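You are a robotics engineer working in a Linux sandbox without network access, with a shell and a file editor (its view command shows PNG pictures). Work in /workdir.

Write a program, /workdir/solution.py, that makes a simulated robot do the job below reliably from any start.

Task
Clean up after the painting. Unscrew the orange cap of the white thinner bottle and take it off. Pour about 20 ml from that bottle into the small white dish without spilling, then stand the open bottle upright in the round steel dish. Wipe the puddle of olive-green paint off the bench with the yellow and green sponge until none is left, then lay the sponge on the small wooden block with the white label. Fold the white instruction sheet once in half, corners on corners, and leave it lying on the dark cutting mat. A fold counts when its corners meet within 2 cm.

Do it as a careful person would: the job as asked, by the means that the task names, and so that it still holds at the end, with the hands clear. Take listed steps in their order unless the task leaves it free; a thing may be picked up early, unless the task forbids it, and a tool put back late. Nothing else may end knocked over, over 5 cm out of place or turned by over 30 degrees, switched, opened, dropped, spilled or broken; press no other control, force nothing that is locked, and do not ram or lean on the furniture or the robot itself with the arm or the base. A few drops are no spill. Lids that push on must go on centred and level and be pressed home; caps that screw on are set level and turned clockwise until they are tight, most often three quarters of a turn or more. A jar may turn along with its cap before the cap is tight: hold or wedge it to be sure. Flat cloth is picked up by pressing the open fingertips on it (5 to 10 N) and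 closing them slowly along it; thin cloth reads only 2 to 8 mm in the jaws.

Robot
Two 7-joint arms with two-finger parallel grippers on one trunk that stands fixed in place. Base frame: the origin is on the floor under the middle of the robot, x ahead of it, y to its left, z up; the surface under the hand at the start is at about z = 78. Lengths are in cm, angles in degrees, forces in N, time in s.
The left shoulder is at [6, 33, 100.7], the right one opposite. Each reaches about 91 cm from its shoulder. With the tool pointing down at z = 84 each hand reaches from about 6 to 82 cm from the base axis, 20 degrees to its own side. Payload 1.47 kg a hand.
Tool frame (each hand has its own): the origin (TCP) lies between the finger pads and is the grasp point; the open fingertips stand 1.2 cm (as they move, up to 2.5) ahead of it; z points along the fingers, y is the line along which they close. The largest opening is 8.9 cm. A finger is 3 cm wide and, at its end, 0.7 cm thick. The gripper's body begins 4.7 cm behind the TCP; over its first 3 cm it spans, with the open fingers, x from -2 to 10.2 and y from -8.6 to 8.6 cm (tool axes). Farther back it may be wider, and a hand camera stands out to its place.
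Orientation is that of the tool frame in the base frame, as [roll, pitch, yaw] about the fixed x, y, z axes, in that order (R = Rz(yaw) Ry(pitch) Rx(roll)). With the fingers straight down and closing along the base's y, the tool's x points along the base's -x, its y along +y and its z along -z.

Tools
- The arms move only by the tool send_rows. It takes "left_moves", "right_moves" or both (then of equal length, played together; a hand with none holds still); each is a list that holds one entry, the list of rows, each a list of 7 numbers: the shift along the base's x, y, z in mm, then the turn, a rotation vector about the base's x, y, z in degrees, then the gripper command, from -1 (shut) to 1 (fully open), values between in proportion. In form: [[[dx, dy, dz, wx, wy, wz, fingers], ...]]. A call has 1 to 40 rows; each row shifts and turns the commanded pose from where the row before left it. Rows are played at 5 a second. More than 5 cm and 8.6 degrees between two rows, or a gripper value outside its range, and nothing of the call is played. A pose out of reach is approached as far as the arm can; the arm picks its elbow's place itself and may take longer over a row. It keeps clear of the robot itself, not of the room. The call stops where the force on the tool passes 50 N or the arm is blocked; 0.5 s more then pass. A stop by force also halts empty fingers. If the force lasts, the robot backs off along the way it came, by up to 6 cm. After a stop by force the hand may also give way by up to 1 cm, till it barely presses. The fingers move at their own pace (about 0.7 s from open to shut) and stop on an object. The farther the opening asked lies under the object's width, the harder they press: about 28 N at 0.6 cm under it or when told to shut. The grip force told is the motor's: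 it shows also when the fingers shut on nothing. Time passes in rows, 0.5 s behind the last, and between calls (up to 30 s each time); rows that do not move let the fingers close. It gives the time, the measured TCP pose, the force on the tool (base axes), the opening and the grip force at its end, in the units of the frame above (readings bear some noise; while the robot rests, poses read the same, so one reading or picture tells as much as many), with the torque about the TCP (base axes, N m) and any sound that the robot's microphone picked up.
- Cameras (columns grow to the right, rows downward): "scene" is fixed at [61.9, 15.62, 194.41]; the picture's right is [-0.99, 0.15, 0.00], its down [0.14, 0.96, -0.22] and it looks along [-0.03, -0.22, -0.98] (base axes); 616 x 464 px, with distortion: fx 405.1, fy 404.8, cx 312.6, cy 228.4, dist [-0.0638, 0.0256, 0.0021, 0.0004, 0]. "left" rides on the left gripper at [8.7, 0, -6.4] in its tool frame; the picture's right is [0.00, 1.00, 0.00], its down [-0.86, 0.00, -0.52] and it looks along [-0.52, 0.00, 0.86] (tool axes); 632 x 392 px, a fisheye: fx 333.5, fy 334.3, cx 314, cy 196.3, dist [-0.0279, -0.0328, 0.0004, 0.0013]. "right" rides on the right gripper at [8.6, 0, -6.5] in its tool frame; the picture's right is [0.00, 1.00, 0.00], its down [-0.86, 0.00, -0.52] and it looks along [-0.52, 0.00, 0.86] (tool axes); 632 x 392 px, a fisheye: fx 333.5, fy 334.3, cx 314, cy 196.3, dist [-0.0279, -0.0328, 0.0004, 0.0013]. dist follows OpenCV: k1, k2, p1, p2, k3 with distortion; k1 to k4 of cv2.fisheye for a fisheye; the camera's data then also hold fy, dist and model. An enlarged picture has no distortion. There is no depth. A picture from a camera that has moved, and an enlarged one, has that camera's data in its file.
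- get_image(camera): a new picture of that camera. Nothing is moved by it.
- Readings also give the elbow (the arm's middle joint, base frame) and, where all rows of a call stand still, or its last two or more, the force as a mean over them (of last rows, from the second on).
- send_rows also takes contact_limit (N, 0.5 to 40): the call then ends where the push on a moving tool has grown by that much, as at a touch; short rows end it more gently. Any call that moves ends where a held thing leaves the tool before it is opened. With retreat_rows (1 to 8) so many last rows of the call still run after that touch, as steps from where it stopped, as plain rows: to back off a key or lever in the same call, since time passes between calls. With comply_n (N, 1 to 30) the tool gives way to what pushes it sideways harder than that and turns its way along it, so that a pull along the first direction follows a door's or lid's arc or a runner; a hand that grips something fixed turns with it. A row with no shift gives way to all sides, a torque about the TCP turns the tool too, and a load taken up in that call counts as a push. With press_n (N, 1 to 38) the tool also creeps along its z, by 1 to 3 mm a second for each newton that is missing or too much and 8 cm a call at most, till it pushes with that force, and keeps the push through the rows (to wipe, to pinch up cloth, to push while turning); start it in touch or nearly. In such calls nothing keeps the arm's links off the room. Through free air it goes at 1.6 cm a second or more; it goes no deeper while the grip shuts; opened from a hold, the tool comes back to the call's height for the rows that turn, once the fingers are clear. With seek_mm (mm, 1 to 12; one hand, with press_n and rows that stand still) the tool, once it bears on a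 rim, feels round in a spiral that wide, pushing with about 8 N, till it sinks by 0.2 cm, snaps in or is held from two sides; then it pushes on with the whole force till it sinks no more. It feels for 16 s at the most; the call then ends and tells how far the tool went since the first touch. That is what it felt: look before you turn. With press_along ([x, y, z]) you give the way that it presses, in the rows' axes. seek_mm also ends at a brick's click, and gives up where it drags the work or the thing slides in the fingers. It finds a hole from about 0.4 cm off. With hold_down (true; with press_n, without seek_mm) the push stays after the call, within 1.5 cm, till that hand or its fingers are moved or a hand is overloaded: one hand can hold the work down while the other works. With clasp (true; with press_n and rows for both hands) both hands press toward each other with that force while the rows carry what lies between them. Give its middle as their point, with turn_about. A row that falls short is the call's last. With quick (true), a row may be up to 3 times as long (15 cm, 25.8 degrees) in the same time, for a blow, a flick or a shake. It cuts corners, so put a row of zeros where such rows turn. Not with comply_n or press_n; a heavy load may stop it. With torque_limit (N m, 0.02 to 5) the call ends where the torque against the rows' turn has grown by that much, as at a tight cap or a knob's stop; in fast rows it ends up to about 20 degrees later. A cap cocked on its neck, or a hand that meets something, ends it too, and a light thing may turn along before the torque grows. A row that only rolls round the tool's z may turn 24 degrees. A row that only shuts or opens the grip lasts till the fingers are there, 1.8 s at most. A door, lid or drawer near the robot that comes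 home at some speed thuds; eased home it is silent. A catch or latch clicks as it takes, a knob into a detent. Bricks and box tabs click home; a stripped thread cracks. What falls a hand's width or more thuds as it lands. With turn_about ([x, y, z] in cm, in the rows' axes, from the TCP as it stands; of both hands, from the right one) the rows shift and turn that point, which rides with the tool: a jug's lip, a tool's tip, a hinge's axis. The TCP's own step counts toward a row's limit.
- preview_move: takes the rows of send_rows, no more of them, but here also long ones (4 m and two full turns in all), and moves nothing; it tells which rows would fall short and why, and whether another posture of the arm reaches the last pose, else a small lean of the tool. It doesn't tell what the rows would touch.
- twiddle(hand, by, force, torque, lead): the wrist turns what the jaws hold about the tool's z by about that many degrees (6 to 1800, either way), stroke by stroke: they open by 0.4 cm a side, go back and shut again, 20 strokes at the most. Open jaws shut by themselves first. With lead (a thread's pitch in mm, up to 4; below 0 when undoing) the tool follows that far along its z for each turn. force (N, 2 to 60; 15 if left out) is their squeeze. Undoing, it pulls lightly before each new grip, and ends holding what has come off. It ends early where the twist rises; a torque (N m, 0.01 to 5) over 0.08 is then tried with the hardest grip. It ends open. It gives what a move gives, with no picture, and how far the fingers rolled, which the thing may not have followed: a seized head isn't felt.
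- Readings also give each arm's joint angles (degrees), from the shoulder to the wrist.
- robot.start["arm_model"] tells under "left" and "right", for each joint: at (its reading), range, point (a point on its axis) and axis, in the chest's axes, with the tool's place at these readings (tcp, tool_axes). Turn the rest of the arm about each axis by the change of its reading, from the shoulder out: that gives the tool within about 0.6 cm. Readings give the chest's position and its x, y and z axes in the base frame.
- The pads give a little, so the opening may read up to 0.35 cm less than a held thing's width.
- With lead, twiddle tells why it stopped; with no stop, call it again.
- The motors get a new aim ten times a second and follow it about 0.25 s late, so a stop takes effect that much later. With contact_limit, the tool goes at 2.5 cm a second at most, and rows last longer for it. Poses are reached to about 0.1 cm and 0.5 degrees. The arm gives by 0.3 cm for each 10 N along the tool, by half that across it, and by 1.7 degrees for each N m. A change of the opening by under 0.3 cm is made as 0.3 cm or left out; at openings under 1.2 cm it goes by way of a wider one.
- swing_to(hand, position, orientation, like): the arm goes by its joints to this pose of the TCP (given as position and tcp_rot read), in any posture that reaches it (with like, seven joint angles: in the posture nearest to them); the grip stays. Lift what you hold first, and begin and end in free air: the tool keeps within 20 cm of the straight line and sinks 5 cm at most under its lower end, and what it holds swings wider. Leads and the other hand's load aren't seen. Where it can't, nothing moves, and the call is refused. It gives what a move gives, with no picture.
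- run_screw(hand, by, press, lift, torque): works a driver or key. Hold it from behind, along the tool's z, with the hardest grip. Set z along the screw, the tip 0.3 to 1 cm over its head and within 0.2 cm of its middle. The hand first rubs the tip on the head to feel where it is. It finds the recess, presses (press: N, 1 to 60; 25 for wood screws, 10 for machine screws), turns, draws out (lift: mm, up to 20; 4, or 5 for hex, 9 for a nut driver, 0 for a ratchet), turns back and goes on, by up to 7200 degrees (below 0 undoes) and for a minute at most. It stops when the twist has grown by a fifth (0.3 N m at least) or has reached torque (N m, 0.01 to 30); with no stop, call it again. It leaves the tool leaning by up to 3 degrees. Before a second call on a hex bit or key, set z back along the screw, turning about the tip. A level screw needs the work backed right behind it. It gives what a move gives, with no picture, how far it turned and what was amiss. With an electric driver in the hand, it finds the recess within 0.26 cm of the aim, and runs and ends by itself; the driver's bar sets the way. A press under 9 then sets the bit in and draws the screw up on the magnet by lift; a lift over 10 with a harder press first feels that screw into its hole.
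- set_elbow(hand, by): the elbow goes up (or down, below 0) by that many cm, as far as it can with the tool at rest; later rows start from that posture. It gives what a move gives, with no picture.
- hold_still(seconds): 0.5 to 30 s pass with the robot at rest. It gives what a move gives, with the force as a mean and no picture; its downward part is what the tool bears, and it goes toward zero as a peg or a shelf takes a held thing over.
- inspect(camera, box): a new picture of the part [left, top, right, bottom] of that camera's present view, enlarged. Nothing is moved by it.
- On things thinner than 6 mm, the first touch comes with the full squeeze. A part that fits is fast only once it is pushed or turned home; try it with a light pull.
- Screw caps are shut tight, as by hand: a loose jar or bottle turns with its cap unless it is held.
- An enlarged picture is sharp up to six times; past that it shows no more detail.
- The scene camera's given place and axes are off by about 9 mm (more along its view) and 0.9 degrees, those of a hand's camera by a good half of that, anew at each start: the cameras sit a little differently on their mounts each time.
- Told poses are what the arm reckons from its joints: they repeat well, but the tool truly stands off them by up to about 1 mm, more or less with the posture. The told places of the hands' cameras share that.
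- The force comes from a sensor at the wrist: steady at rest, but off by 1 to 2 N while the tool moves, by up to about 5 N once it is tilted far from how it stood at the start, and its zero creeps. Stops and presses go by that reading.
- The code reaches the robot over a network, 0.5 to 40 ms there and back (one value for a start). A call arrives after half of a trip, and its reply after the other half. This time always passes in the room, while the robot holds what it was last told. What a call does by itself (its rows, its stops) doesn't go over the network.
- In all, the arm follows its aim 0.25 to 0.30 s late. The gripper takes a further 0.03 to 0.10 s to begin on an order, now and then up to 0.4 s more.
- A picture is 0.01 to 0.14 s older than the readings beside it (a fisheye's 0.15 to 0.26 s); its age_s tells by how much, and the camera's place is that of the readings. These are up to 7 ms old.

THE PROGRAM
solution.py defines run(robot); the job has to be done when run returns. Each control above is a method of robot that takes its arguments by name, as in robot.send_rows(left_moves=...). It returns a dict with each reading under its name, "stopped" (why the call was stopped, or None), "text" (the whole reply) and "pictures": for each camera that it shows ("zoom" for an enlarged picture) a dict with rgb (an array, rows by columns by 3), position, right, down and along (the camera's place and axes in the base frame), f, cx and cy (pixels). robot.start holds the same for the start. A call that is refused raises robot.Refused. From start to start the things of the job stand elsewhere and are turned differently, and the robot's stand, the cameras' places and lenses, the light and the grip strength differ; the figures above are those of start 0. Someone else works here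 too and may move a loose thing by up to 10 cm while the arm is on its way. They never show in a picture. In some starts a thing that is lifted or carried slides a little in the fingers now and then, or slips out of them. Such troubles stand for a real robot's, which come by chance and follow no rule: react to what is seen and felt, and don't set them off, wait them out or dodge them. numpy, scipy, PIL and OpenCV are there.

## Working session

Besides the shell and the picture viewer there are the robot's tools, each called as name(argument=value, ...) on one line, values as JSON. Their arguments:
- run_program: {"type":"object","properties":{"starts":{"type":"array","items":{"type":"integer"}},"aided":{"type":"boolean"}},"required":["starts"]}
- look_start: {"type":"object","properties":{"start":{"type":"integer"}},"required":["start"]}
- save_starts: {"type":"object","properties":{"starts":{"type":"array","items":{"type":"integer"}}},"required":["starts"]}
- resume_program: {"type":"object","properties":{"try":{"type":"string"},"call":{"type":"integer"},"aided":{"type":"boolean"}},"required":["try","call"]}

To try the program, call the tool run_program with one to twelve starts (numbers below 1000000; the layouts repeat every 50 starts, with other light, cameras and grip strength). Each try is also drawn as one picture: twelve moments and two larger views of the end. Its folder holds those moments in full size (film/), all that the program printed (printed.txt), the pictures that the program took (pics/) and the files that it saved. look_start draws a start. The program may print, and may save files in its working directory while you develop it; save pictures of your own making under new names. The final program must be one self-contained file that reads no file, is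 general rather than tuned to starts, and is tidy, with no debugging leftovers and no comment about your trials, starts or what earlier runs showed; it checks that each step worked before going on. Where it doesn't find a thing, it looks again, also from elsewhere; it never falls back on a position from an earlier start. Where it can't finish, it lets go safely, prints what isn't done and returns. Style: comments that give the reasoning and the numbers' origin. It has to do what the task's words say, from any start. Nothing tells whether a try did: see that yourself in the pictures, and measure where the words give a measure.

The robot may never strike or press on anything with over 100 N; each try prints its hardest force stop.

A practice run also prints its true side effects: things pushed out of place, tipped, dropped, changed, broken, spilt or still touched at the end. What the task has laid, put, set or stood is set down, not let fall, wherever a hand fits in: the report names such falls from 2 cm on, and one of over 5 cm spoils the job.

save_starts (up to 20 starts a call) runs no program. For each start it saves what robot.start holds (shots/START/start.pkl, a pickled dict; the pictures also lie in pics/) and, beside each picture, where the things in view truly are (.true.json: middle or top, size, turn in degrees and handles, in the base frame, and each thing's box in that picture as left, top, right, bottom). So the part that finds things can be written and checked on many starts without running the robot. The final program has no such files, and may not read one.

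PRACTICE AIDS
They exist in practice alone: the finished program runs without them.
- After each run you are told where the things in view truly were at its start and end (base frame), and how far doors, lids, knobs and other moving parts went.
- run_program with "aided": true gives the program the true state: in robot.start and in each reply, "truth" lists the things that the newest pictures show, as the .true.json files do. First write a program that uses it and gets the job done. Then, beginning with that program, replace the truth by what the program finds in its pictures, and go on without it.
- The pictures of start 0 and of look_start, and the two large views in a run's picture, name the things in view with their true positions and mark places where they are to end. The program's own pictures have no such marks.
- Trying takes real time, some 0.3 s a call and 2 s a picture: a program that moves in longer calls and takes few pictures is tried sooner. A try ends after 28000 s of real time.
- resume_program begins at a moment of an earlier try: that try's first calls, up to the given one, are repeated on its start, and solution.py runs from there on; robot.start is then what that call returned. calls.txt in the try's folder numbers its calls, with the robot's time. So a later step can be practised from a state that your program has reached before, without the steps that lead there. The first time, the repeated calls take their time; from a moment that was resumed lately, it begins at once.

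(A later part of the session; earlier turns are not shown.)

run_program(starts=[2000,2007,2027,3002,3005,3017,3021,4013,4024,5022,5029,6006], aided=true)

```text
start 2000: the program ran to its end; ended at 551 s after 299 calls; force stops 0; side effects: none; picture: runs/037_start2000/film.png
truly, at the start (base frame, cm): thinner bottle middle [45.4, -39.7, 83.8], turned -150.0 degrees; white mixing dish middle [49.8, -29.3, 79.1], turned -117.0 degrees; dish top [33.6, 24.0, 79.4], turned -164.0 degrees; sponge middle [44.8, 37.0, 79.6]; wooden display base middle [34.2, -17.6, 78.9], turned -127.0 degrees; instruction sheet middle [70.7, 2.5, 78.3], its own corners [[55.2, 11.8, 78.0], [56.7, -8.9, 78.0], [86.1, -6.8, 78.3], [84.6, 13.9, 78.4]], 100% lying open; cutting mat top [80.3, 3.8, 78.3], turned -90.0 degrees; thinner cap middle [45.4, -39.7, 89.2], turned -150.0 degrees; steel parts dish middle [33.6, 24.0, 80.1], turned -164.0 degrees; timer dial middle [62.5, -33.5, 82.8], turned to 0.0 degrees (shut 0.0, open 355.0); kitchen timer middle [62.5, -33.5, 79.7], turned -90.0 degrees; curved black tubing middle [70.0, 18.8, 78.4]; black computer mouse middle [68.0, -21.9, 80.1], turned -87.0 degrees; left mouse button middle [70.3, -20.0, 81.0], turned to -0.0 degrees (shut 0.0, open 2.0); right mouse button middle [70.6, -23.5, 81.0], turned to -0.0 degrees (shut 0.0, open 2.0); scroll wheel middle [71.2, -21.8, 80.2], turned to 0.0 degrees (shut 0.0, open 360.0)
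truly, at the end (base frame, cm): thinner bottle middle [33.5, 24.0, 85.2], turned 127.0 degrees; white mixing dish middle [49.8, -29.3, 79.1], turned -117.0 degrees; sponge middle [50.0, -6.9, 79.6]; wooden display base middle [34.2, -17.6, 78.9], turned -127.0 degrees; instruction sheet middle [74.8, 0.3, 78.5], its own corners [[81.0, 11.3, 78.4], [82.9, -9.4, 78.4], [82.8, -9.5, 78.3], [81.1, 11.2, 78.3]], 52% lying open; cutting mat top [80.3, 3.8, 78.3], turned -90.0 degrees; thinner cap middle [39.9, 50.8, 78.7], turned 176.0 degrees; steel parts dish middle [33.6, 24.0, 80.1], turned -164.0 degrees; wooden stirrer middle [60.7, 60.5, 78.1], turned -88.0 degrees; timer dial middle [62.5, -33.5, 82.8], turned to 0.0 degrees (shut 0.0, open 355.0); tweezer leg middle [58.7, -65.9, 78.4], turned to -0.0 degrees (shut 0.0, open 6.0); steel tweezers middle [59.3, -66.7, 78.4], turned -90.0 degrees; pencil middle [65.0, -57.5, 78.4], turned -2.0 degrees; kitchen timer middle [62.5, -33.5, 79.7], turned -90.0 degrees; yellow paint brush middle [64.2, 59.0, 78.2], turned -96.0 degrees
truly, parts that move: timer dial turns from 0 (shut) to 355 (open) degrees: 0 at the start, 0 to 0 on the way, 0 at the end; left mouse button turns from 0 (shut) to 2 (open) degrees: -0 at the start, -0 to -0 on the way, -0 at the end; right mouse button turns from 0 (shut) to 2 (open) degrees: -0 at the start, -0 to -0 on the way, -0 at the end; scroll wheel turns from 0 (shut) to 360 (open) degrees: 0 at the start, 0 to 0 on the way, 0 at the end; tweezer leg turns from 0 (shut) to 6 (open) degrees: -0 at the start, -0 to -0 on the way, -0 at the end; nipper handle turns from 0 (shut) to 18 (open) degrees: -0 at the start, -0 to -0 on the way, -0 at the end; lamp head turns from -25 (shut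) to 45 (open) degrees: 0 at the start, 0 to 0 on the way, 0 at the end
Not done: laying the sponge on the block (the right hand can't get to [ 11. -27.  96.]) real 1993

start 2007: the program ran to its end; ended at 580 s after 310 calls; force stops 0; side effects: none; picture: runs/037_start2007/film.png
truly, at the start (base frame, cm): thinner bottle middle [46.7, -12.8, 83.8], turned -21.0 degrees; white mixing dish middle [34.4, -8.8, 79.1], turned -75.0 degrees; dish top [45.3, 27.9, 79.4], turned -88.0 degrees; sponge middle [27.1, 33.3, 79.6]; wooden display base middle [33.9, -24.2, 78.9], turned -65.0 degrees; instruction sheet middle [65.7, 2.5, 78.3], its own corners [[50.2, 11.8, 78.0], [51.7, -8.9, 78.0], [81.1, -6.8, 78.3], [79.6, 13.9, 78.4]], 100% lying open; cutting mat top [75.3, 3.8, 78.3], turned -90.0 degrees; thinner cap middle [46.7, -12.8, 89.2], turned -21.0 degrees; steel parts dish middle [45.3, 27.9, 80.1], turned -88.0 degrees; curved black tubing middle [65.0, 18.8, 78.4]; timer dial middle [57.5, -33.5, 82.8], turned to 0.0 degrees (shut 0.0, open 355.0); narrow sprue middle [69.8, 25.7, 78.7], turned -90.0 degrees; kitchen timer middle [57.5, -33.5, 79.7], turned -90.0 degrees; black computer mouse middle [63.0, -21.9, 80.1], turned -87.0 degrees; left mouse button middle [65.3, -20.0, 81.0], turned to -0.0 degrees (shut 0.0, open 2.0); right mouse button middle [65.6, -23.5, 81.0], turned to -0.0 degrees (shut 0.0, open 2.0)
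truly, at the end (base frame, cm): thinner bottle middle [44.8, 28.1, 85.2], turned -140.0 degrees; white mixing dish middle [34.4, -8.8, 79.1], turned -75.0 degrees; sponge middle [34.0, -24.3, 81.3]; wooden display base middle [33.9, -24.2, 78.9], turned -65.0 degrees; instruction sheet middle [71.8, 0.1, 78.5], its own corners [[78.2, 11.0, 78.5], [79.7, -9.7, 78.8], [79.7, -9.7, 78.3], [78.2, 11.0, 78.4]], 51% lying open; cutting mat top [75.3, 3.8, 78.3], turned -90.0 degrees; thinner cap middle [39.6, 44.8, 78.7], turned -116.0 degrees; steel parts dish middle [45.3, 27.9, 80.1], turned -88.0 degrees; timer dial middle [57.5, -33.5, 82.8], turned to 0.0 degrees (shut 0.0, open 355.0); wooden stirrer middle [55.7, 60.5, 78.1], turned -88.0 degrees; tweezer leg middle [53.7, -65.9, 78.4], turned to -0.0 degrees (shut 0.0, open 6.0); steel tweezers middle [54.3, -66.7, 78.4], turned -90.0 degrees; pencil middle [60.0, -57.5, 78.4], turned -2.0 degrees; yellow paint brush middle [59.2, 59.0, 78.2], turned -96.0 degrees; kitchen timer middle [57.5, -33.5, 79.7], turned -90.0 degrees; blue paint brush middle [63.1, 61.5, 78.3], turned -85.0 degrees
truly, parts that move: timer dial turns from 0 (shut) to 355 (open) degrees: 0 at the start, 0 to 0 on the way, 0 at the end; left mouse button turns from 0 (shut) to 2 (open) degrees: -0 at the start, -0 to -0 on the way, -0 at the end; right mouse button turns from 0 (shut) to 2 (open) degrees: -0 at the start, -0 to -0 on the way, -0 at the end; scroll wheel turns from 0 (shut) to 360 (open) degrees: 0 at the start, 0 to 0 on the way, 0 at the end; tweezer leg turns from 0 (shut) to 6 (open) degrees: -0 at the start, -0 to -0 on the way, -0 at the end; nipper handle turns from 0 (shut) to 18 (open) degrees: -0 at the start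, -0 to -0 on the way, -0 at the end
The job is done. real 2191

start 2027: the program ran to its end; ended at 651 s after 332 calls; force stops 0; side effects: none; picture: runs/037_start2027/film.png
truly, at the start (base frame, cm): thinner bottle middle [30.1, -38.4, 83.8], turned -74.0 degrees; white mixing dish middle [43.5, -31.1, 79.1], turned -50.0 degrees; dish top [36.8, 35.2, 79.4], turned 179.0 degrees; sponge middle [25.1, 19.0, 79.6]; wooden display base middle [32.5, -17.0, 78.9], turned -167.0 degrees; instruction sheet middle [60.7, -2.5, 78.3], its own corners [[45.2, 6.8, 78.0], [46.7, -13.9, 78.0], [76.1, -11.8, 78.3], [74.6, 8.9, 78.4]], 100% lying open; cutting mat top [70.3, -1.2, 78.3], turned -90.0 degrees; thinner cap middle [30.1, -38.4, 89.2], turned -74.0 degrees; timer dial middle [52.5, -38.5, 82.8], turned to 0.0 degrees (shut 0.0, open 355.0); kitchen timer middle [52.5, -38.5, 79.7], turned -90.0 degrees; right mouse button middle [60.6, -28.5, 81.0], turned to -0.0 degrees (shut 0.0, open 2.0); black computer mouse middle [58.0, -26.9, 80.1], turned -87.0 degrees; pencil middle [55.0, -62.5, 78.4], turned -2.0 degrees; left mouse button middle [60.3, -25.0, 81.0], turned to -0.0 degrees (shut 0.0, open 2.0); tweezer leg middle [48.7, -70.9, 78.4], turned to -0.0 degrees (shut 0.0, open 6.0); steel tweezers middle [49.3, -71.7, 78.4], turned -90.0 degrees
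truly, at the end (base frame, cm): thinner bottle middle [36.6, 35.1, 85.2], turned -134.0 degrees; white mixing dish middle [43.5, -31.1, 79.1], turned -50.0 degrees; dish top [36.8, 35.2, 79.4], turned 179.0 degrees; sponge middle [32.6, -16.9, 81.3]; wooden display base middle [32.5, -17.0, 78.9], turned -167.0 degrees; instruction sheet middle [67.1, -4.4, 78.6], its own corners [[73.3, 6.5, 78.6], [75.1, -14.2, 78.4], [75.1, -14.2, 78.3], [73.3, 6.5, 78.4]], 51% lying open; cutting mat top [70.3, -1.2, 78.3], turned -90.0 degrees; thinner cap middle [43.7, 51.0, 78.7], turned -109.0 degrees; steel parts dish middle [36.8, 35.2, 80.1], turned 179.0 degrees; timer dial middle [52.5, -38.5, 82.8], turned to 0.0 degrees (shut 0.0, open 355.0); wooden stirrer middle [50.7, 55.5, 78.1], turned -88.0 degrees; kitchen timer middle [52.5, -38.5, 79.7], turned -90.0 degrees; yellow paint brush middle [54.2, 54.0, 78.2], turned -96.0 degrees; lamp head middle [69.0, 41.8, 117.3], turned to 0.0 degrees (shut -25.0, open 45.0); pencil middle [55.0, -62.5, 78.4], turned -2.0 degrees; blue paint brush middle [58.1, 56.5, 78.3], turned -85.0 degrees
truly, parts that move: timer dial turns from 0 (shut) to 355 (open) degrees: 0 at the start, 0 to 0 on the way, 0 at the end; right mouse button turns from 0 (shut) to 2 (open) degrees: -0 at the start, -0 to -0 on the way, -0 at the end; left mouse button turns from 0 (shut) to 2 (open) degrees: -0 at the start, -0 to -0 on the way, -0 at the end; tweezer leg turns from 0 (shut) to 6 (open) degrees: -0 at the start, -0 to -0 on the way, -0 at the end; lamp head turns from -25 (shut) to 45 (open) degrees: 0 at the start, 0 to 0 on the way, 0 at the end; scroll wheel turns from 0 (shut) to 360 (open) degrees: 0 at the start, 0 to 0 on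 the way, 0 at the end; nipper handle turns from 0 (shut) to 18 (open) degrees: -0 at the start, -0 to -0 on the way, -0 at the end
The job is done. real 2325

start 3002: the program ran to its end; ended at 489 s after 250 calls; force stops 0; side effects: thinner tipped; thinner was dropped, not set down; picture: runs/037_start3002/film.png
truly, at the start (base frame, cm): thinner bottle middle [35.0, -14.1, 83.8], turned 107.0 degrees; white mixing dish middle [31.5, 2.5, 79.1], turned 33.0 degrees; dish top [53.1, 35.6, 79.4], turned 154.0 degrees; sponge middle [40.3, 26.0, 79.6]; wooden display base middle [34.3, -33.2, 78.9], turned -143.0 degrees; instruction sheet middle [70.7, 2.5, 78.3], its own corners [[55.2, 11.8, 78.0], [56.7, -8.9, 78.0], [86.1, -6.8, 78.3], [84.6, 13.9, 78.4]], 100% lying open; cutting mat top [80.3, 3.8, 78.3], turned -90.0 degrees; thinner cap middle [35.0, -14.1, 89.2], turned 107.0 degrees; steel parts dish middle [53.1, 35.6, 80.1], turned 154.0 degrees; narrow sprue middle [74.8, 25.7, 78.7], turned -90.0 degrees; lamp head middle [79.0, 46.8, 117.3], turned to 0.0 degrees (shut -25.0, open 45.0); timer dial middle [62.5, -33.5, 82.8], turned to 0.0 degrees (shut 0.0, open 355.0)
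truly, at the end (base frame, cm): thinner bottle middle [30.7, -4.9, 80.2], turned -89.0 degrees; white mixing dish middle [31.4, 0.9, 79.1], turned 26.0 degrees; dish top [53.1, 35.6, 79.4], turned 154.0 degrees; sponge middle [34.4, -32.9, 81.3]; wooden display base middle [34.3, -33.2, 78.9], turned -143.0 degrees; instruction sheet middle [74.8, 0.2, 78.7], its own corners [[80.9, 11.1, 78.5], [82.7, -9.6, 78.4], [82.9, -9.5, 78.3], [81.0, 11.2, 78.4]], 52% lying open; cutting mat top [80.3, 3.8, 78.3], turned -90.0 degrees; steel parts dish middle [53.1, 35.6, 80.1], turned 154.0 degrees; timer dial middle [62.5, -33.5, 82.8], turned to 0.0 degrees (shut 0.0, open 355.0); wooden stirrer middle [60.7, 60.5, 78.1], turned -88.0 degrees; tweezer leg middle [58.7, -65.9, 78.4], turned to -0.0 degrees (shut 0.0, open 6.0); steel tweezers middle [59.3, -66.7, 78.4], turned -90.0 degrees; pencil middle [65.0, -57.5, 78.4], turned -2.0 degrees; kitchen timer middle [62.5, -33.5, 79.7], turned -90.0 degrees; yellow paint brush middle [64.2, 59.0, 78.2], turned -96.0 degrees
truly, parts that move: lamp head turns from -25 (shut) to 45 (open) degrees: 0 at the start, 0 to 0 on the way, 0 at the end; timer dial turns from 0 (shut) to 355 (open) degrees: 0 at the start, 0 to 0 on the way, 0 at the end; left mouse button turns from 0 (shut) to 2 (open) degrees: -0 at the start, -0 to -0 on the way, -0 at the end; right mouse button turns from 0 (shut) to 2 (open) degrees: -0 at the start, -0 to -0 on the way, -0 at the end; scroll wheel turns from 0 (shut) to 360 (open) degrees: 0 at the start, 0 to 0 on the way, 0 at the end; tweezer leg turns from 0 (shut) to 6 (open) degrees: -0 at the start, -0 to -0 on the way, -0 at the end; nipper handle turns from 0 (shut) to 18 (open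) degrees: -0 at the start, -0 to -0 on the way, -0 at the end
Not done: opening the bottle, and so pouring and standing it in the steel dish (the fallen bottle can't be gripped) real 1822

start 3005: the program ran to its end; ended at 564 s after 298 calls; force stops 0; side effects: none; picture: runs/037_start3005/film.png
truly, at the start (base frame, cm): thinner bottle middle [27.8, -22.7, 83.8], turned 92.0 degrees; white mixing dish middle [36.0, -1.1, 79.1], turned 173.0 degrees; dish top [31.8, 30.0, 79.4], turned 130.0 degrees; sponge middle [39.1, 43.1, 79.6]; wooden display base middle [32.7, -37.3, 78.9], turned 39.0 degrees; instruction sheet middle [65.7, 7.5, 78.3], its own corners [[50.2, 16.8, 78.0], [51.7, -3.9, 78.0], [81.1, -1.8, 78.3], [79.7, 18.9, 78.4]], 100% lying open; cutting mat top [75.3, 8.8, 78.3], turned -90.0 degrees; thinner cap middle [27.8, -22.7, 89.2], turned 92.0 degrees; timer dial middle [57.5, -28.5, 82.8], turned to 0.0 degrees (shut 0.0, open 355.0); kitchen timer middle [57.5, -28.5, 79.7], turned -90.0 degrees; steel parts dish middle [31.8, 30.0, 80.1], turned 130.0 degrees; black computer mouse middle [63.0, -16.9, 80.1], turned -87.0 degrees; left mouse button middle [65.3, -15.0, 81.0], turned to -0.0 degrees (shut 0.0, open 2.0); right mouse button middle [65.6, -18.5, 81.0], turned to -0.0 degrees (shut 0.0, open 2.0); curved black tubing middle [65.0, 23.8, 78.4]; blue sprue nippers middle [75.9, -13.1, 78.7], turned -90.0 degrees
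truly, at the end (base frame, cm): thinner bottle middle [31.4, 30.1, 85.2], turned -33.0 degrees; white mixing dish middle [36.0, -1.1, 79.1], turned 173.0 degrees; sponge middle [32.8, -37.4, 81.3]; wooden display base middle [32.7, -37.3, 78.9], turned 39.0 degrees; instruction sheet middle [71.9, 5.2, 78.6], its own corners [[78.2, 16.0, 78.5], [79.7, -4.7, 78.4], [79.9, -4.6, 78.3], [78.2, 16.1, 78.4]], 52% lying open; cutting mat top [75.3, 8.8, 78.3], turned -90.0 degrees; thinner cap middle [53.0, 46.2, 78.7], turned -4.0 degrees; steel parts dish middle [31.8, 30.0, 80.1], turned 130.0 degrees; tweezer leg middle [53.7, -60.9, 78.4], turned to -0.0 degrees (shut 0.0, open 6.0); steel tweezers middle [54.3, -61.7, 78.4], turned -90.0 degrees; pencil middle [60.0, -52.5, 78.4], turned -2.0 degrees; wooden stirrer middle [55.7, 65.5, 78.1], turned -88.0 degrees; timer dial middle [57.5, -28.5, 82.8], turned to 0.0 degrees (shut 0.0, open 355.0); lamp head middle [74.0, 51.8, 117.3], turned to 0.0 degrees (shut -25.0, open 45.0); yellow paint brush middle [59.2, 64.0, 78.2], turned -96.0 degrees; kitchen timer middle [57.5, -28.5, 79.7], turned -90.0 degrees
truly, parts that move: timer dial turns from 0 (shut) to 355 (open) degrees: 0 at the start, 0 to 0 on the way, 0 at the end; left mouse button turns from 0 (shut) to 2 (open) degrees: -0 at the start, -0 to -0 on the way, -0 at the end; right mouse button turns from 0 (shut) to 2 (open) degrees: -0 at the start, -0 to -0 on the way, -0 at the end; nipper handle turns from 0 (shut) to 18 (open) degrees: -0 at the start, -0 to -0 on the way, -0 at the end; lamp head turns from -25 (shut) to 45 (open) degrees: 0 at the start, 0 to 0 on the way, 0 at the end; scroll wheel turns from 0 (shut) to 360 (open) degrees: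 0 at the start, 0 to 0 on the way, 0 at the end; tweezer leg turns from 0 (shut) to 6 (open) degrees: -0 at the start, -0 to -0 on the way, -0 at the end
The job is done. real 2095

start 3017: the program ran to its end; ended at 645 s after 353 calls; force stops 0; side effects: none; picture: runs/037_start3017/film.png
truly, at the start (base frame, cm): thinner bottle middle [31.5, -2.2, 83.8], turned -104.0 degrees; white mixing dish middle [41.1, -11.1, 79.1], turned 46.0 degrees; dish top [45.5, 46.5, 79.4], turned -151.0 degrees; sponge middle [33.4, 20.2, 79.6]; wooden display base middle [38.7, -43.8, 78.9], turned -168.0 degrees; instruction sheet middle [65.7, 2.5, 78.3], its own corners [[50.2, 11.8, 78.0], [51.7, -8.9, 78.0], [81.1, -6.8, 78.3], [79.6, 13.9, 78.4]], 100% lying open; cutting mat top [75.3, 3.8, 78.3], turned -90.0 degrees; thinner cap middle [31.5, -2.2, 89.2], turned -104.0 degrees; left mouse button middle [65.3, -20.0, 81.0], turned to -0.0 degrees (shut 0.0, open 2.0); black computer mouse middle [63.0, -21.9, 80.1], turned -87.0 degrees; timer dial middle [57.5, -33.5, 82.8], turned to 0.0 degrees (shut 0.0, open 355.0); right mouse button middle [65.6, -23.5, 81.0], turned to -0.0 degrees (shut 0.0, open 2.0); kitchen timer middle [57.5, -33.5, 79.7], turned -90.0 degrees; blue sprue nippers middle [75.9, -18.1, 78.7], turned -90.0 degrees; nipper handle middle [75.9, -21.9, 78.7], turned to -0.0 degrees (shut 0.0, open 18.0); curved black tubing middle [65.0, 18.8, 78.4]
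truly, at the end (base frame, cm): thinner bottle middle [45.4, 46.5, 85.2], turned 169.0 degrees; white mixing dish middle [41.1, -11.1, 79.1], turned 46.0 degrees; dish top [45.5, 46.5, 79.4], turned -151.0 degrees; sponge middle [38.7, -44.0, 81.3]; wooden display base middle [38.7, -43.8, 78.9], turned -168.0 degrees; instruction sheet middle [70.5, 0.1, 78.8], its own corners [[76.8, 10.9, 78.6], [78.1, -9.9, 78.7], [78.4, -9.8, 78.3], [77.0, 11.0, 78.4]], 52% lying open; cutting mat top [75.3, 3.8, 78.3], turned -90.0 degrees; steel parts dish middle [45.5, 46.5, 80.1], turned -151.0 degrees; thinner cap middle [39.1, 34.8, 78.7], turned 151.0 degrees; timer dial middle [57.5, -33.5, 82.8], turned to 0.0 degrees (shut 0.0, open 355.0); wooden stirrer middle [55.7, 60.5, 78.1], turned -88.0 degrees; tweezer leg middle [53.7, -65.9, 78.4], turned to -0.0 degrees (shut 0.0, open 6.0); steel tweezers middle [54.3, -66.7, 78.4], turned -90.0 degrees; pencil middle [60.0, -57.5, 78.4], turned -2.0 degrees; yellow paint brush middle [59.2, 59.0, 78.2], turned -96.0 degrees; kitchen timer middle [57.5, -33.5, 79.7], turned -90.0 degrees
truly, parts that move: left mouse button turns from 0 (shut) to 2 (open) degrees: -0 at the start, -0 to -0 on the way, -0 at the end; timer dial turns from 0 (shut) to 355 (open) degrees: 0 at the start, 0 to 0 on the way, 0 at the end; right mouse button turns from 0 (shut) to 2 (open) degrees: -0 at the start, -0 to -0 on the way, -0 at the end; nipper handle turns from 0 (shut) to 18 (open) degrees: -0 at the start, -0 to -0 on the way, -0 at the end; lamp head turns from -25 (shut) to 45 (open) degrees: 0 at the start, 0 to 0 on the way, 0 at the end; scroll wheel turns from 0 (shut) to 360 (open) degrees: 0 at the start, 0 to 0 on the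 way, 0 at the end; tweezer leg turns from 0 (shut) to 6 (open) degrees: -0 at the start, -0 to -0 on the way, -0 at the end
The job is done. real 2373

start 3021: the program ran to its end; ended at 535 s after 282 calls; force stops 0; side effects: none; picture: runs/037_start3021/film.png
truly, at the start (base frame, cm): thinner bottle middle [38.7, -17.3, 83.8], turned -19.0 degrees; white mixing dish middle [29.1, -23.0, 79.1], turned -106.0 degrees; dish top [32.0, 40.0, 79.4], turned 129.0 degrees; sponge middle [29.1, 21.4, 79.6]; wooden display base middle [27.3, -41.0, 78.9], turned 170.0 degrees; instruction sheet middle [60.7, -2.5, 78.3], its own corners [[45.2, 6.8, 78.0], [46.7, -13.9, 78.0], [76.1, -11.8, 78.3], [74.6, 8.9, 78.4]], 100% lying open; cutting mat top [70.3, -1.2, 78.3], turned -90.0 degrees; thinner cap middle [38.7, -17.3, 89.2], turned -19.0 degrees; curved black tubing middle [60.0, 13.8, 78.4]; timer dial middle [52.5, -38.5, 82.8], turned to 0.0 degrees (shut 0.0, open 355.0); black computer mouse middle [58.0, -26.9, 80.1], turned -87.0 degrees; kitchen timer middle [52.5, -38.5, 79.7], turned -90.0 degrees; left mouse button middle [60.3, -25.0, 81.0], turned to -0.0 degrees (shut 0.0, open 2.0); narrow sprue middle [64.8, 20.7, 78.7], turned -90.0 degrees; right mouse button middle [60.6, -28.5, 81.0], turned to -0.0 degrees (shut 0.0, open 2.0); scroll wheel middle [61.2, -26.7, 80.2], turned to 0.0 degrees (shut 0.0, open 360.0)
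truly, at the end (base frame, cm): thinner bottle middle [31.6, 40.0, 85.2], turned 77.0 degrees; white mixing dish middle [29.1, -23.0, 79.1], turned -106.0 degrees; sponge middle [27.2, -40.8, 81.3]; wooden display base middle [27.3, -41.0, 78.9], turned 170.0 degrees; instruction sheet middle [67.1, -4.8, 78.7], its own corners [[73.6, 6.0, 78.5], [74.7, -14.8, 78.5], [75.0, -14.7, 78.3], [73.7, 6.1, 78.4]], 52% lying open; cutting mat top [70.3, -1.2, 78.3], turned -90.0 degrees; steel parts dish middle [32.0, 40.0, 80.1], turned 129.0 degrees; thinner cap middle [43.6, 47.5, 78.7], turned 77.0 degrees; timer dial middle [52.5, -38.5, 82.8], turned to 0.0 degrees (shut 0.0, open 355.0); wooden stirrer middle [50.7, 55.5, 78.1], turned -88.0 degrees; kitchen timer middle [52.5, -38.5, 79.7], turned -90.0 degrees; yellow paint brush middle [54.2, 54.0, 78.2], turned -96.0 degrees; lamp head middle [69.0, 41.8, 117.3], turned to 0.0 degrees (shut -25.0, open 45.0); pencil middle [55.0, -62.5, 78.4], turned -2.0 degrees; blue paint brush middle [58.1, 56.5, 78.3], turned -85.0 degrees; tweezer leg middle [48.7, -70.9, 78.4], turned to -0.0 degrees (shut 0.0, open 6.0)
truly, parts that move: timer dial turns from 0 (shut) to 355 (open) degrees: 0 at the start, 0 to 0 on the way, 0 at the end; left mouse button turns from 0 (shut) to 2 (open) degrees: -0 at the start, -0 to -0 on the way, -0 at the end; right mouse button turns from 0 (shut) to 2 (open) degrees: -0 at the start, -0 to -0 on the way, -0 at the end; scroll wheel turns from 0 (shut) to 360 (open) degrees: 0 at the start, 0 to 0 on the way, 0 at the end; lamp head turns from -25 (shut) to 45 (open) degrees: 0 at the start, 0 to 0 on the way, 0 at the end; nipper handle turns from 0 (shut) to 18 (open) degrees: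 -0 at the start, -0 to -0 on the way, -0 at the end; tweezer leg turns from 0 (shut) to 6 (open) degrees: -0 at the start, -0 to -0 on the way, -0 at the end
The job is done. real 1899

start 4013: the program ran to its end; ended at 494 s after 263 calls; force stops 0; side effects: thinner tipped; sponge was dropped, not set down; sponge was let fall 9 cm into its place; picture: runs/037_start4013/film.png
truly, at the start (base frame, cm): thinner bottle middle [43.0, -40.4, 83.8], turned -86.0 degrees; white mixing dish middle [43.8, -29.8, 79.1], turned 137.0 degrees; dish top [39.5, 42.4, 79.4], turned 180.0 degrees; sponge middle [30.9, 27.0, 79.6]; wooden display base middle [32.2, -28.9, 78.9], turned -174.0 degrees; instruction sheet middle [65.7, 2.5, 78.3], its own corners [[50.2, 11.8, 78.0], [51.7, -8.9, 78.0], [81.1, -6.8, 78.3], [79.6, 13.9, 78.4]], 100% lying open; cutting mat top [75.3, 3.8, 78.3], turned -90.0 degrees; thinner cap middle [43.0, -40.4, 89.2], turned -86.0 degrees; timer dial middle [57.5, -33.5, 82.8], turned to 0.0 degrees (shut 0.0, open 355.0); kitchen timer middle [57.5, -33.5, 79.7], turned -90.0 degrees; black computer mouse middle [63.0, -21.9, 80.1], turned -87.0 degrees; right mouse button middle [65.6, -23.5, 81.0], turned to -0.0 degrees (shut 0.0, open 2.0); left mouse button middle [65.3, -20.0, 81.0], turned to -0.0 degrees (shut 0.0, open 2.0); narrow sprue middle [69.8, 25.7, 78.7], turned -90.0 degrees; steel parts dish middle [39.5, 42.4, 80.1], turned 180.0 degrees; black rubber tyre middle [78.7, 17.2, 79.0]
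truly, at the end (base frame, cm): thinner bottle middle [34.8, -26.7, 81.8], turned -99.0 degrees; white mixing dish middle [44.1, -29.9, 79.1], turned 155.0 degrees; dish top [39.5, 42.4, 79.4], turned 180.0 degrees; sponge middle [34.8, -21.9, 82.5]; wooden display base middle [32.2, -28.9, 78.9], turned -174.0 degrees; instruction sheet middle [71.8, 0.5, 78.6], its own corners [[78.3, 11.3, 78.8], [79.6, -9.4, 78.4], [79.5, -9.5, 78.3], [78.4, 11.2, 78.4]], 51% lying open; cutting mat top [75.3, 3.8, 78.3], turned -90.0 degrees; steel parts dish middle [39.5, 42.4, 80.1], turned 180.0 degrees; thinner cap middle [29.4, -25.9, 81.8], turned -99.0 degrees; timer dial middle [57.5, -33.5, 82.8], turned to 0.0 degrees (shut 0.0, open 355.0); wooden stirrer middle [55.7, 60.5, 78.1], turned -88.0 degrees; tweezer leg middle [53.7, -65.9, 78.4], turned to -0.0 degrees (shut 0.0, open 6.0); steel tweezers middle [54.3, -66.7, 78.4], turned -90.0 degrees; pencil middle [60.0, -57.5, 78.4], turned -2.0 degrees; yellow paint brush middle [59.2, 59.0, 78.2], turned -96.0 degrees; kitchen timer middle [57.5, -33.5, 79.7], turned -90.0 degrees
truly, parts that move: timer dial turns from 0 (shut) to 355 (open) degrees: 0 at the start, 0 to 0 on the way, 0 at the end; right mouse button turns from 0 (shut) to 2 (open) degrees: -0 at the start, -0 to -0 on the way, -0 at the end; left mouse button turns from 0 (shut) to 2 (open) degrees: -0 at the start, -0 to -0 on the way, -0 at the end; lamp head turns from -25 (shut) to 45 (open) degrees: 0 at the start, 0 to 0 on the way, 0 at the end; scroll wheel turns from 0 (shut) to 360 (open) degrees: 0 at the start, 0 to 0 on the way, 0 at the end; tweezer leg turns from 0 (shut) to 6 (open) degrees: -0 at the start, -0 to -0 on the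 way, -0 at the end; nipper handle turns from 0 (shut) to 18 (open) degrees: -0 at the start, -0 to -0 on the way, -0 at the end
Not done: opening the bottle, and so pouring and standing it in the steel dish (the bottle has rolled out of reach); laying the sponge on the block (the sponge can't be gripped) real 2024

start 4024: the program ran to its end; ended at 481 s after 273 calls; force stops 0; side effects: thinner tipped; thinner was dropped, not set down; picture: runs/037_start4024/film.png
truly, at the start (base frame, cm): thinner bottle middle [40.1, -41.2, 83.8], turned -6.0 degrees; white mixing dish middle [45.4, -27.0, 79.1], turned 75.0 degrees; dish top [27.6, 33.2, 79.4], turned 86.0 degrees; sponge middle [42.8, 39.1, 79.6]; wooden display base middle [30.6, -39.9, 78.9], turned -2.0 degrees; instruction sheet middle [65.7, -2.5, 78.3], its own corners [[50.2, 6.8, 78.0], [51.7, -13.9, 78.0], [81.1, -11.8, 78.3], [79.6, 8.9, 78.4]], 100% lying open; cutting mat top [75.3, -1.2, 78.3], turned -90.0 degrees; thinner cap middle [40.1, -41.2, 89.2], turned -6.0 degrees; timer dial middle [57.5, -38.5, 82.8], turned to 0.0 degrees (shut 0.0, open 355.0); kitchen timer middle [57.5, -38.5, 79.7], turned -90.0 degrees; black computer mouse middle [63.0, -26.9, 80.1], turned -87.0 degrees
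truly, at the end (base frame, cm): thinner bottle middle [37.4, -24.8, 80.2], turned -15.0 degrees; white mixing dish middle [45.4, -27.0, 79.1], turned 75.0 degrees; dish top [27.6, 33.2, 79.4], turned 86.0 degrees; sponge middle [30.8, -40.1, 81.3]; wooden display base middle [30.6, -39.9, 78.9], turned -2.0 degrees; instruction sheet middle [71.9, -4.5, 78.5], its own corners [[78.2, 6.5, 78.4], [79.8, -14.2, 78.4], [79.7, -14.4, 78.3], [78.3, 6.4, 78.4]], 52% lying open; cutting mat top [75.3, -1.2, 78.3], turned -90.0 degrees; steel parts dish middle [27.6, 33.2, 80.1], turned 86.0 degrees; timer dial middle [57.5, -38.5, 82.8], turned to 0.0 degrees (shut 0.0, open 355.0); wooden stirrer middle [55.7, 55.5, 78.1], turned -88.0 degrees; kitchen timer middle [57.5, -38.5, 79.7], turned -90.0 degrees; yellow paint brush middle [59.2, 54.0, 78.2], turned -96.0 degrees; pencil middle [60.0, -62.5, 78.4], turned -2.0 degrees; tweezer leg middle [53.7, -70.9, 78.4], turned to -0.0 degrees (shut 0.0, open 6.0); steel tweezers middle [54.3, -71.7, 78.4], turned -90.0 degrees; thinner cap middle [38.7, -19.6, 80.1], turned -15.0 degrees
truly, parts that move: timer dial turns from 0 (shut) to 355 (open) degrees: 0 at the start, 0 to 0 on the way, 0 at the end; lamp head turns from -25 (shut) to 45 (open) degrees: 0 at the start, 0 to 0 on the way, 0 at the end; left mouse button turns from 0 (shut) to 2 (open) degrees: -0 at the start, -0 to -0 on the way, -0 at the end; right mouse button turns from 0 (shut) to 2 (open) degrees: -0 at the start, -0 to -0 on the way, -0 at the end; scroll wheel turns from 0 (shut) to 360 (open) degrees: 0 at the start, 0 to 0 on the way, 0 at the end; tweezer leg turns from 0 (shut) to 6 (open) degrees: -0 at the start, -0 to -0 on the way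, -0 at the end; nipper handle turns from 0 (shut) to 18 (open) degrees: -0 at the start, -0 to -0 on the way, -0 at the end
Not done: opening the bottle, and so pouring and standing it in the steel dish (the fallen bottle can't be gripped) real 1899

start 5022: the program ran to its end; ended at 747 s after 303 calls; force stops 0; side effects: none; picture: runs/037_start5022/film.png
truly, at the start (base frame, cm): thinner bottle middle [28.6, -31.7, 83.8], turned -158.0 degrees; white mixing dish middle [32.4, -22.8, 79.1], turned 111.0 degrees; dish top [46.8, 43.4, 79.4], turned -160.0 degrees; sponge middle [31.8, 30.9, 79.6]; wooden display base middle [39.6, -38.4, 78.9], turned 176.0 degrees; instruction sheet middle [65.7, 2.5, 78.3], its own corners [[50.2, 11.8, 78.0], [51.7, -8.9, 78.0], [81.1, -6.8, 78.3], [79.6, 13.9, 78.4]], 100% lying open; cutting mat top [75.3, 3.8, 78.3], turned -90.0 degrees; thinner cap middle [28.6, -31.7, 89.2], turned -158.0 degrees; timer dial middle [57.5, -33.5, 82.8], turned to 0.0 degrees (shut 0.0, open 355.0); kitchen timer middle [57.5, -33.5, 79.7], turned -90.0 degrees; black computer mouse middle [63.0, -21.9, 80.1], turned -87.0 degrees; right mouse button middle [65.6, -23.5, 81.0], turned to -0.0 degrees (shut 0.0, open 2.0); left mouse button middle [65.3, -20.0, 81.0], turned to -0.0 degrees (shut 0.0, open 2.0)
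truly, at the end (base frame, cm): thinner bottle middle [53.6, -49.4, 83.8], turned -125.0 degrees; white mixing dish middle [32.4, -22.8, 79.1], turned 111.0 degrees; dish top [46.8, 43.4, 79.4], turned -160.0 degrees; sponge middle [39.6, -38.8, 81.3]; wooden display base middle [39.6, -38.4, 78.9], turned 176.0 degrees; instruction sheet middle [71.8, 0.3, 78.5], its own corners [[78.4, 11.0, 78.7], [79.6, -9.7, 78.6], [79.6, -9.7, 78.3], [78.4, 11.1, 78.4]], 51% lying open; cutting mat top [75.3, 3.8, 78.3], turned -90.0 degrees; thinner cap middle [53.6, -49.4, 89.5], turned -121.0 degrees; steel parts dish middle [46.8, 43.4, 80.1], turned -160.0 degrees; timer dial middle [57.5, -33.5, 82.8], turned to 0.0 degrees (shut 0.0, open 355.0); wooden stirrer middle [55.7, 60.5, 78.1], turned -88.0 degrees; tweezer leg middle [53.7, -65.9, 78.4], turned to -0.0 degrees (shut 0.0, open 6.0); steel tweezers middle [54.3, -66.7, 78.4], turned -90.0 degrees; pencil middle [60.0, -57.6, 78.4], turned -2.0 degrees; kitchen timer middle [57.5, -33.5, 79.7], turned -90.0 degrees; yellow paint brush middle [59.2, 59.0, 78.2], turned -96.0 degrees
truly, parts that move: timer dial turns from 0 (shut) to 355 (open) degrees: 0 at the start, 0 to 0 on the way, 0 at the end; right mouse button turns from 0 (shut) to 2 (open) degrees: -0 at the start, -0 to -0 on the way, -0 at the end; left mouse button turns from 0 (shut) to 2 (open) degrees: -0 at the start, -0 to -0 on the way, -0 at the end; lamp head turns from -25 (shut) to 45 (open) degrees: 0 at the start, 0 to 0 on the way, 0 at the end; scroll wheel turns from 0 (shut) to 360 (open) degrees: 0 at the start, 0 to 0 on the way, 0 at the end; tweezer leg turns from 0 (shut) to 6 (open) degrees: -0 at the start, -0 to -0 on the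 way, -0 at the end; turntable switch turns from 0 (shut) to 24 (open) degrees: -0 at the start, -0 to -0 on the way, -0 at the end; nipper handle turns from 0 (shut) to 18 (open) degrees: -0 at the start, -0 to -0 on the way, -0 at the end
Not done: opening the bottle, and so pouring and standing it in the steel dish (the cap doesn't come off) real 2607

start 5029: the program ran to its end; ended at 709 s after 390 calls; force stops 0; side effects: thinner tipped; picture: runs/037_start5029/film.png
truly, at the start (base frame, cm): thinner bottle middle [42.8, -22.9, 83.8], turned 46.0 degrees; white mixing dish middle [32.1, -8.2, 79.1], turned -123.0 degrees; dish top [47.4, 38.4, 79.4], turned -21.0 degrees; sponge middle [32.9, 33.3, 79.6]; wooden display base middle [39.7, -35.3, 78.9], turned -81.0 degrees; instruction sheet middle [65.7, 2.5, 78.3], its own corners [[50.2, 11.8, 78.0], [51.7, -8.9, 78.0], [81.1, -6.8, 78.3], [79.6, 13.9, 78.4]], 100% lying open; cutting mat top [75.3, 3.8, 78.3], turned -90.0 degrees; thinner cap middle [42.8, -22.9, 89.2], turned 46.0 degrees; timer dial middle [57.5, -33.5, 82.8], turned to 0.0 degrees (shut 0.0, open 355.0); kitchen timer middle [57.5, -33.5, 79.7], turned -90.0 degrees; black computer mouse middle [63.0, -21.9, 80.1], turned -87.0 degrees; left mouse button middle [65.3, -20.0, 81.0], turned to -0.0 degrees (shut 0.0, open 2.0); right mouse button middle [65.6, -23.5, 81.0], turned to -0.0 degrees (shut 0.0, open 2.0); steel parts dish middle [47.4, 38.4, 80.1], turned -21.0 degrees; blue sprue nippers middle [75.9, -18.1, 78.7], turned -90.0 degrees; nipper handle middle [75.9, -21.9, 78.7], turned to -0.0 degrees (shut 0.0, open 18.0)
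truly, at the end (base frame, cm): thinner bottle middle [49.1, 37.8, 83.2], turned -78.0 degrees; white mixing dish middle [32.1, -8.2, 79.1], turned -123.0 degrees; dish top [47.4, 38.4, 79.4], turned -21.0 degrees; sponge middle [40.6, -35.3, 81.2]; wooden display base middle [39.7, -35.3, 78.9], turned -81.0 degrees; instruction sheet middle [72.0, 0.3, 78.7], its own corners [[78.3, 11.2, 78.6], [79.8, -9.6, 78.4], [79.9, -9.6, 78.3], [78.5, 11.1, 78.4]], 52% lying open; cutting mat top [75.3, 3.8, 78.3], turned -90.0 degrees; steel parts dish middle [47.4, 38.4, 80.1], turned -21.0 degrees; thinner cap middle [54.1, 35.7, 85.1], turned -108.0 degrees; timer dial middle [57.5, -33.5, 82.8], turned to 0.0 degrees (shut 0.0, open 355.0); wooden stirrer middle [55.7, 60.5, 78.1], turned -88.0 degrees; tweezer leg middle [53.7, -65.9, 78.4], turned to -0.0 degrees (shut 0.0, open 6.0); steel tweezers middle [54.3, -66.7, 78.4], turned -90.0 degrees; pencil middle [60.0, -57.5, 78.4], turned -2.0 degrees; yellow paint brush middle [59.2, 59.0, 78.2], turned -96.0 degrees; kitchen timer middle [57.5, -33.5, 79.7], turned -90.0 degrees
truly, parts that move: timer dial turns from 0 (shut) to 355 (open) degrees: 0 at the start, 0 to 0 on the way, 0 at the end; left mouse button turns from 0 (shut) to 2 (open) degrees: -0 at the start, -0 to -0 on the way, -0 at the end; right mouse button turns from 0 (shut) to 2 (open) degrees: -0 at the start, -0 to -0 on the way, -0 at the end; nipper handle turns from 0 (shut) to 18 (open) degrees: -0 at the start, -0 to -0 on the way, -0 at the end; lamp head turns from -25 (shut) to 45 (open) degrees: 0 at the start, 0 to 0 on the way, 0 at the end; scroll wheel turns from 0 (shut) to 360 (open) degrees: 0 at the start, 0 to 0 on the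 way, 0 at the end; tweezer leg turns from 0 (shut) to 6 (open) degrees: -0 at the start, -0 to -0 on the way, -0 at the end
Not done: pouring 20 ml into the white dish (the bottle's open mouth isn't in sight); standing the bottle in the steel dish (the bottle doesn't stand upright in the steel dish) real 2634

start 6006: the program ran to its end; ended at 535 s after 279 calls; force stops 0; side effects: none; picture: runs/037_start6006/film.png
truly, at the start (base frame, cm): thinner bottle middle [44.9, -31.6, 83.8], turned 39.0 degrees; white mixing dish middle [47.2, -21.4, 79.1], turned 11.0 degrees; dish top [47.3, 32.2, 79.4], turned 157.0 degrees; sponge middle [42.3, 16.1, 79.6]; wooden display base middle [29.1, -44.6, 78.9], turned 46.0 degrees; instruction sheet middle [65.7, -2.5, 78.3], its own corners [[50.2, 6.8, 78.0], [51.7, -13.9, 78.0], [81.1, -11.8, 78.3], [79.6, 8.9, 78.4]], 100% lying open; cutting mat top [75.3, -1.2, 78.3], turned -90.0 degrees; thinner cap middle [44.9, -31.6, 89.2], turned 39.0 degrees; timer dial middle [57.5, -38.5, 82.8], turned to 0.0 degrees (shut 0.0, open 355.0); steel parts dish middle [47.3, 32.2, 80.1], turned 157.0 degrees; kitchen timer middle [57.5, -38.5, 79.7], turned -90.0 degrees; black computer mouse middle [63.0, -26.9, 80.1], turned -87.0 degrees; left mouse button middle [65.3, -25.0, 81.0], turned to -0.0 degrees (shut 0.0, open 2.0); right mouse button middle [65.6, -28.5, 81.0], turned to -0.0 degrees (shut 0.0, open 2.0); narrow sprue middle [69.8, 20.7, 78.7], turned -90.0 degrees
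truly, at the end (base frame, cm): thinner bottle middle [47.0, 32.2, 85.2], turned -42.0 degrees; white mixing dish middle [47.2, -21.4, 79.1], turned 11.0 degrees; dish top [47.3, 32.2, 79.4], turned 157.0 degrees; sponge middle [28.8, -44.7, 81.3]; wooden display base middle [29.1, -44.6, 78.9], turned 46.0 degrees; instruction sheet middle [72.0, -4.5, 78.5], its own corners [[78.3, 6.3, 78.4], [79.8, -14.4, 78.4], [79.9, -14.3, 78.3], [78.3, 6.4, 78.3]], 52% lying open; cutting mat top [75.3, -1.2, 78.3], turned -90.0 degrees; thinner cap middle [39.1, 45.9, 78.7], turned -26.0 degrees; steel parts dish middle [47.3, 32.2, 80.1], turned 157.0 degrees; timer dial middle [57.5, -38.5, 82.8], turned to 0.0 degrees (shut 0.0, open 355.0); wooden stirrer middle [55.7, 55.5, 78.1], turned -88.0 degrees; kitchen timer middle [57.5, -38.5, 79.7], turned -90.0 degrees; yellow paint brush middle [59.2, 54.0, 78.2], turned -96.0 degrees; pencil middle [60.0, -62.5, 78.4], turned -2.0 degrees; tweezer leg middle [53.7, -70.9, 78.4], turned to -0.0 degrees (shut 0.0, open 6.0); steel tweezers middle [54.3, -71.7, 78.4], turned -90.0 degrees
truly, parts that move: timer dial turns from 0 (shut) to 355 (open) degrees: 0 at the start, 0 to 0 on the way, 0 at the end; left mouse button turns from 0 (shut) to 2 (open) degrees: -0 at the start, -0 to -0 on the way, -0 at the end; right mouse button turns from 0 (shut) to 2 (open) degrees: -0 at the start, -0 to -0 on the way, -0 at the end; lamp head turns from -25 (shut) to 45 (open) degrees: 0 at the start, 0 to 0 on the way, 0 at the end; scroll wheel turns from 0 (shut) to 360 (open) degrees: 0 at the start, 0 to 0 on the way, 0 at the end; tweezer leg turns from 0 (shut) to 6 (open) degrees: -0 at the start, -0 to -0 on the way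, -0 at the end; nipper handle turns from 0 (shut) to 18 (open) degrees: -0 at the start, -0 to -0 on the way, -0 at the end
The job is done. real 2095
```

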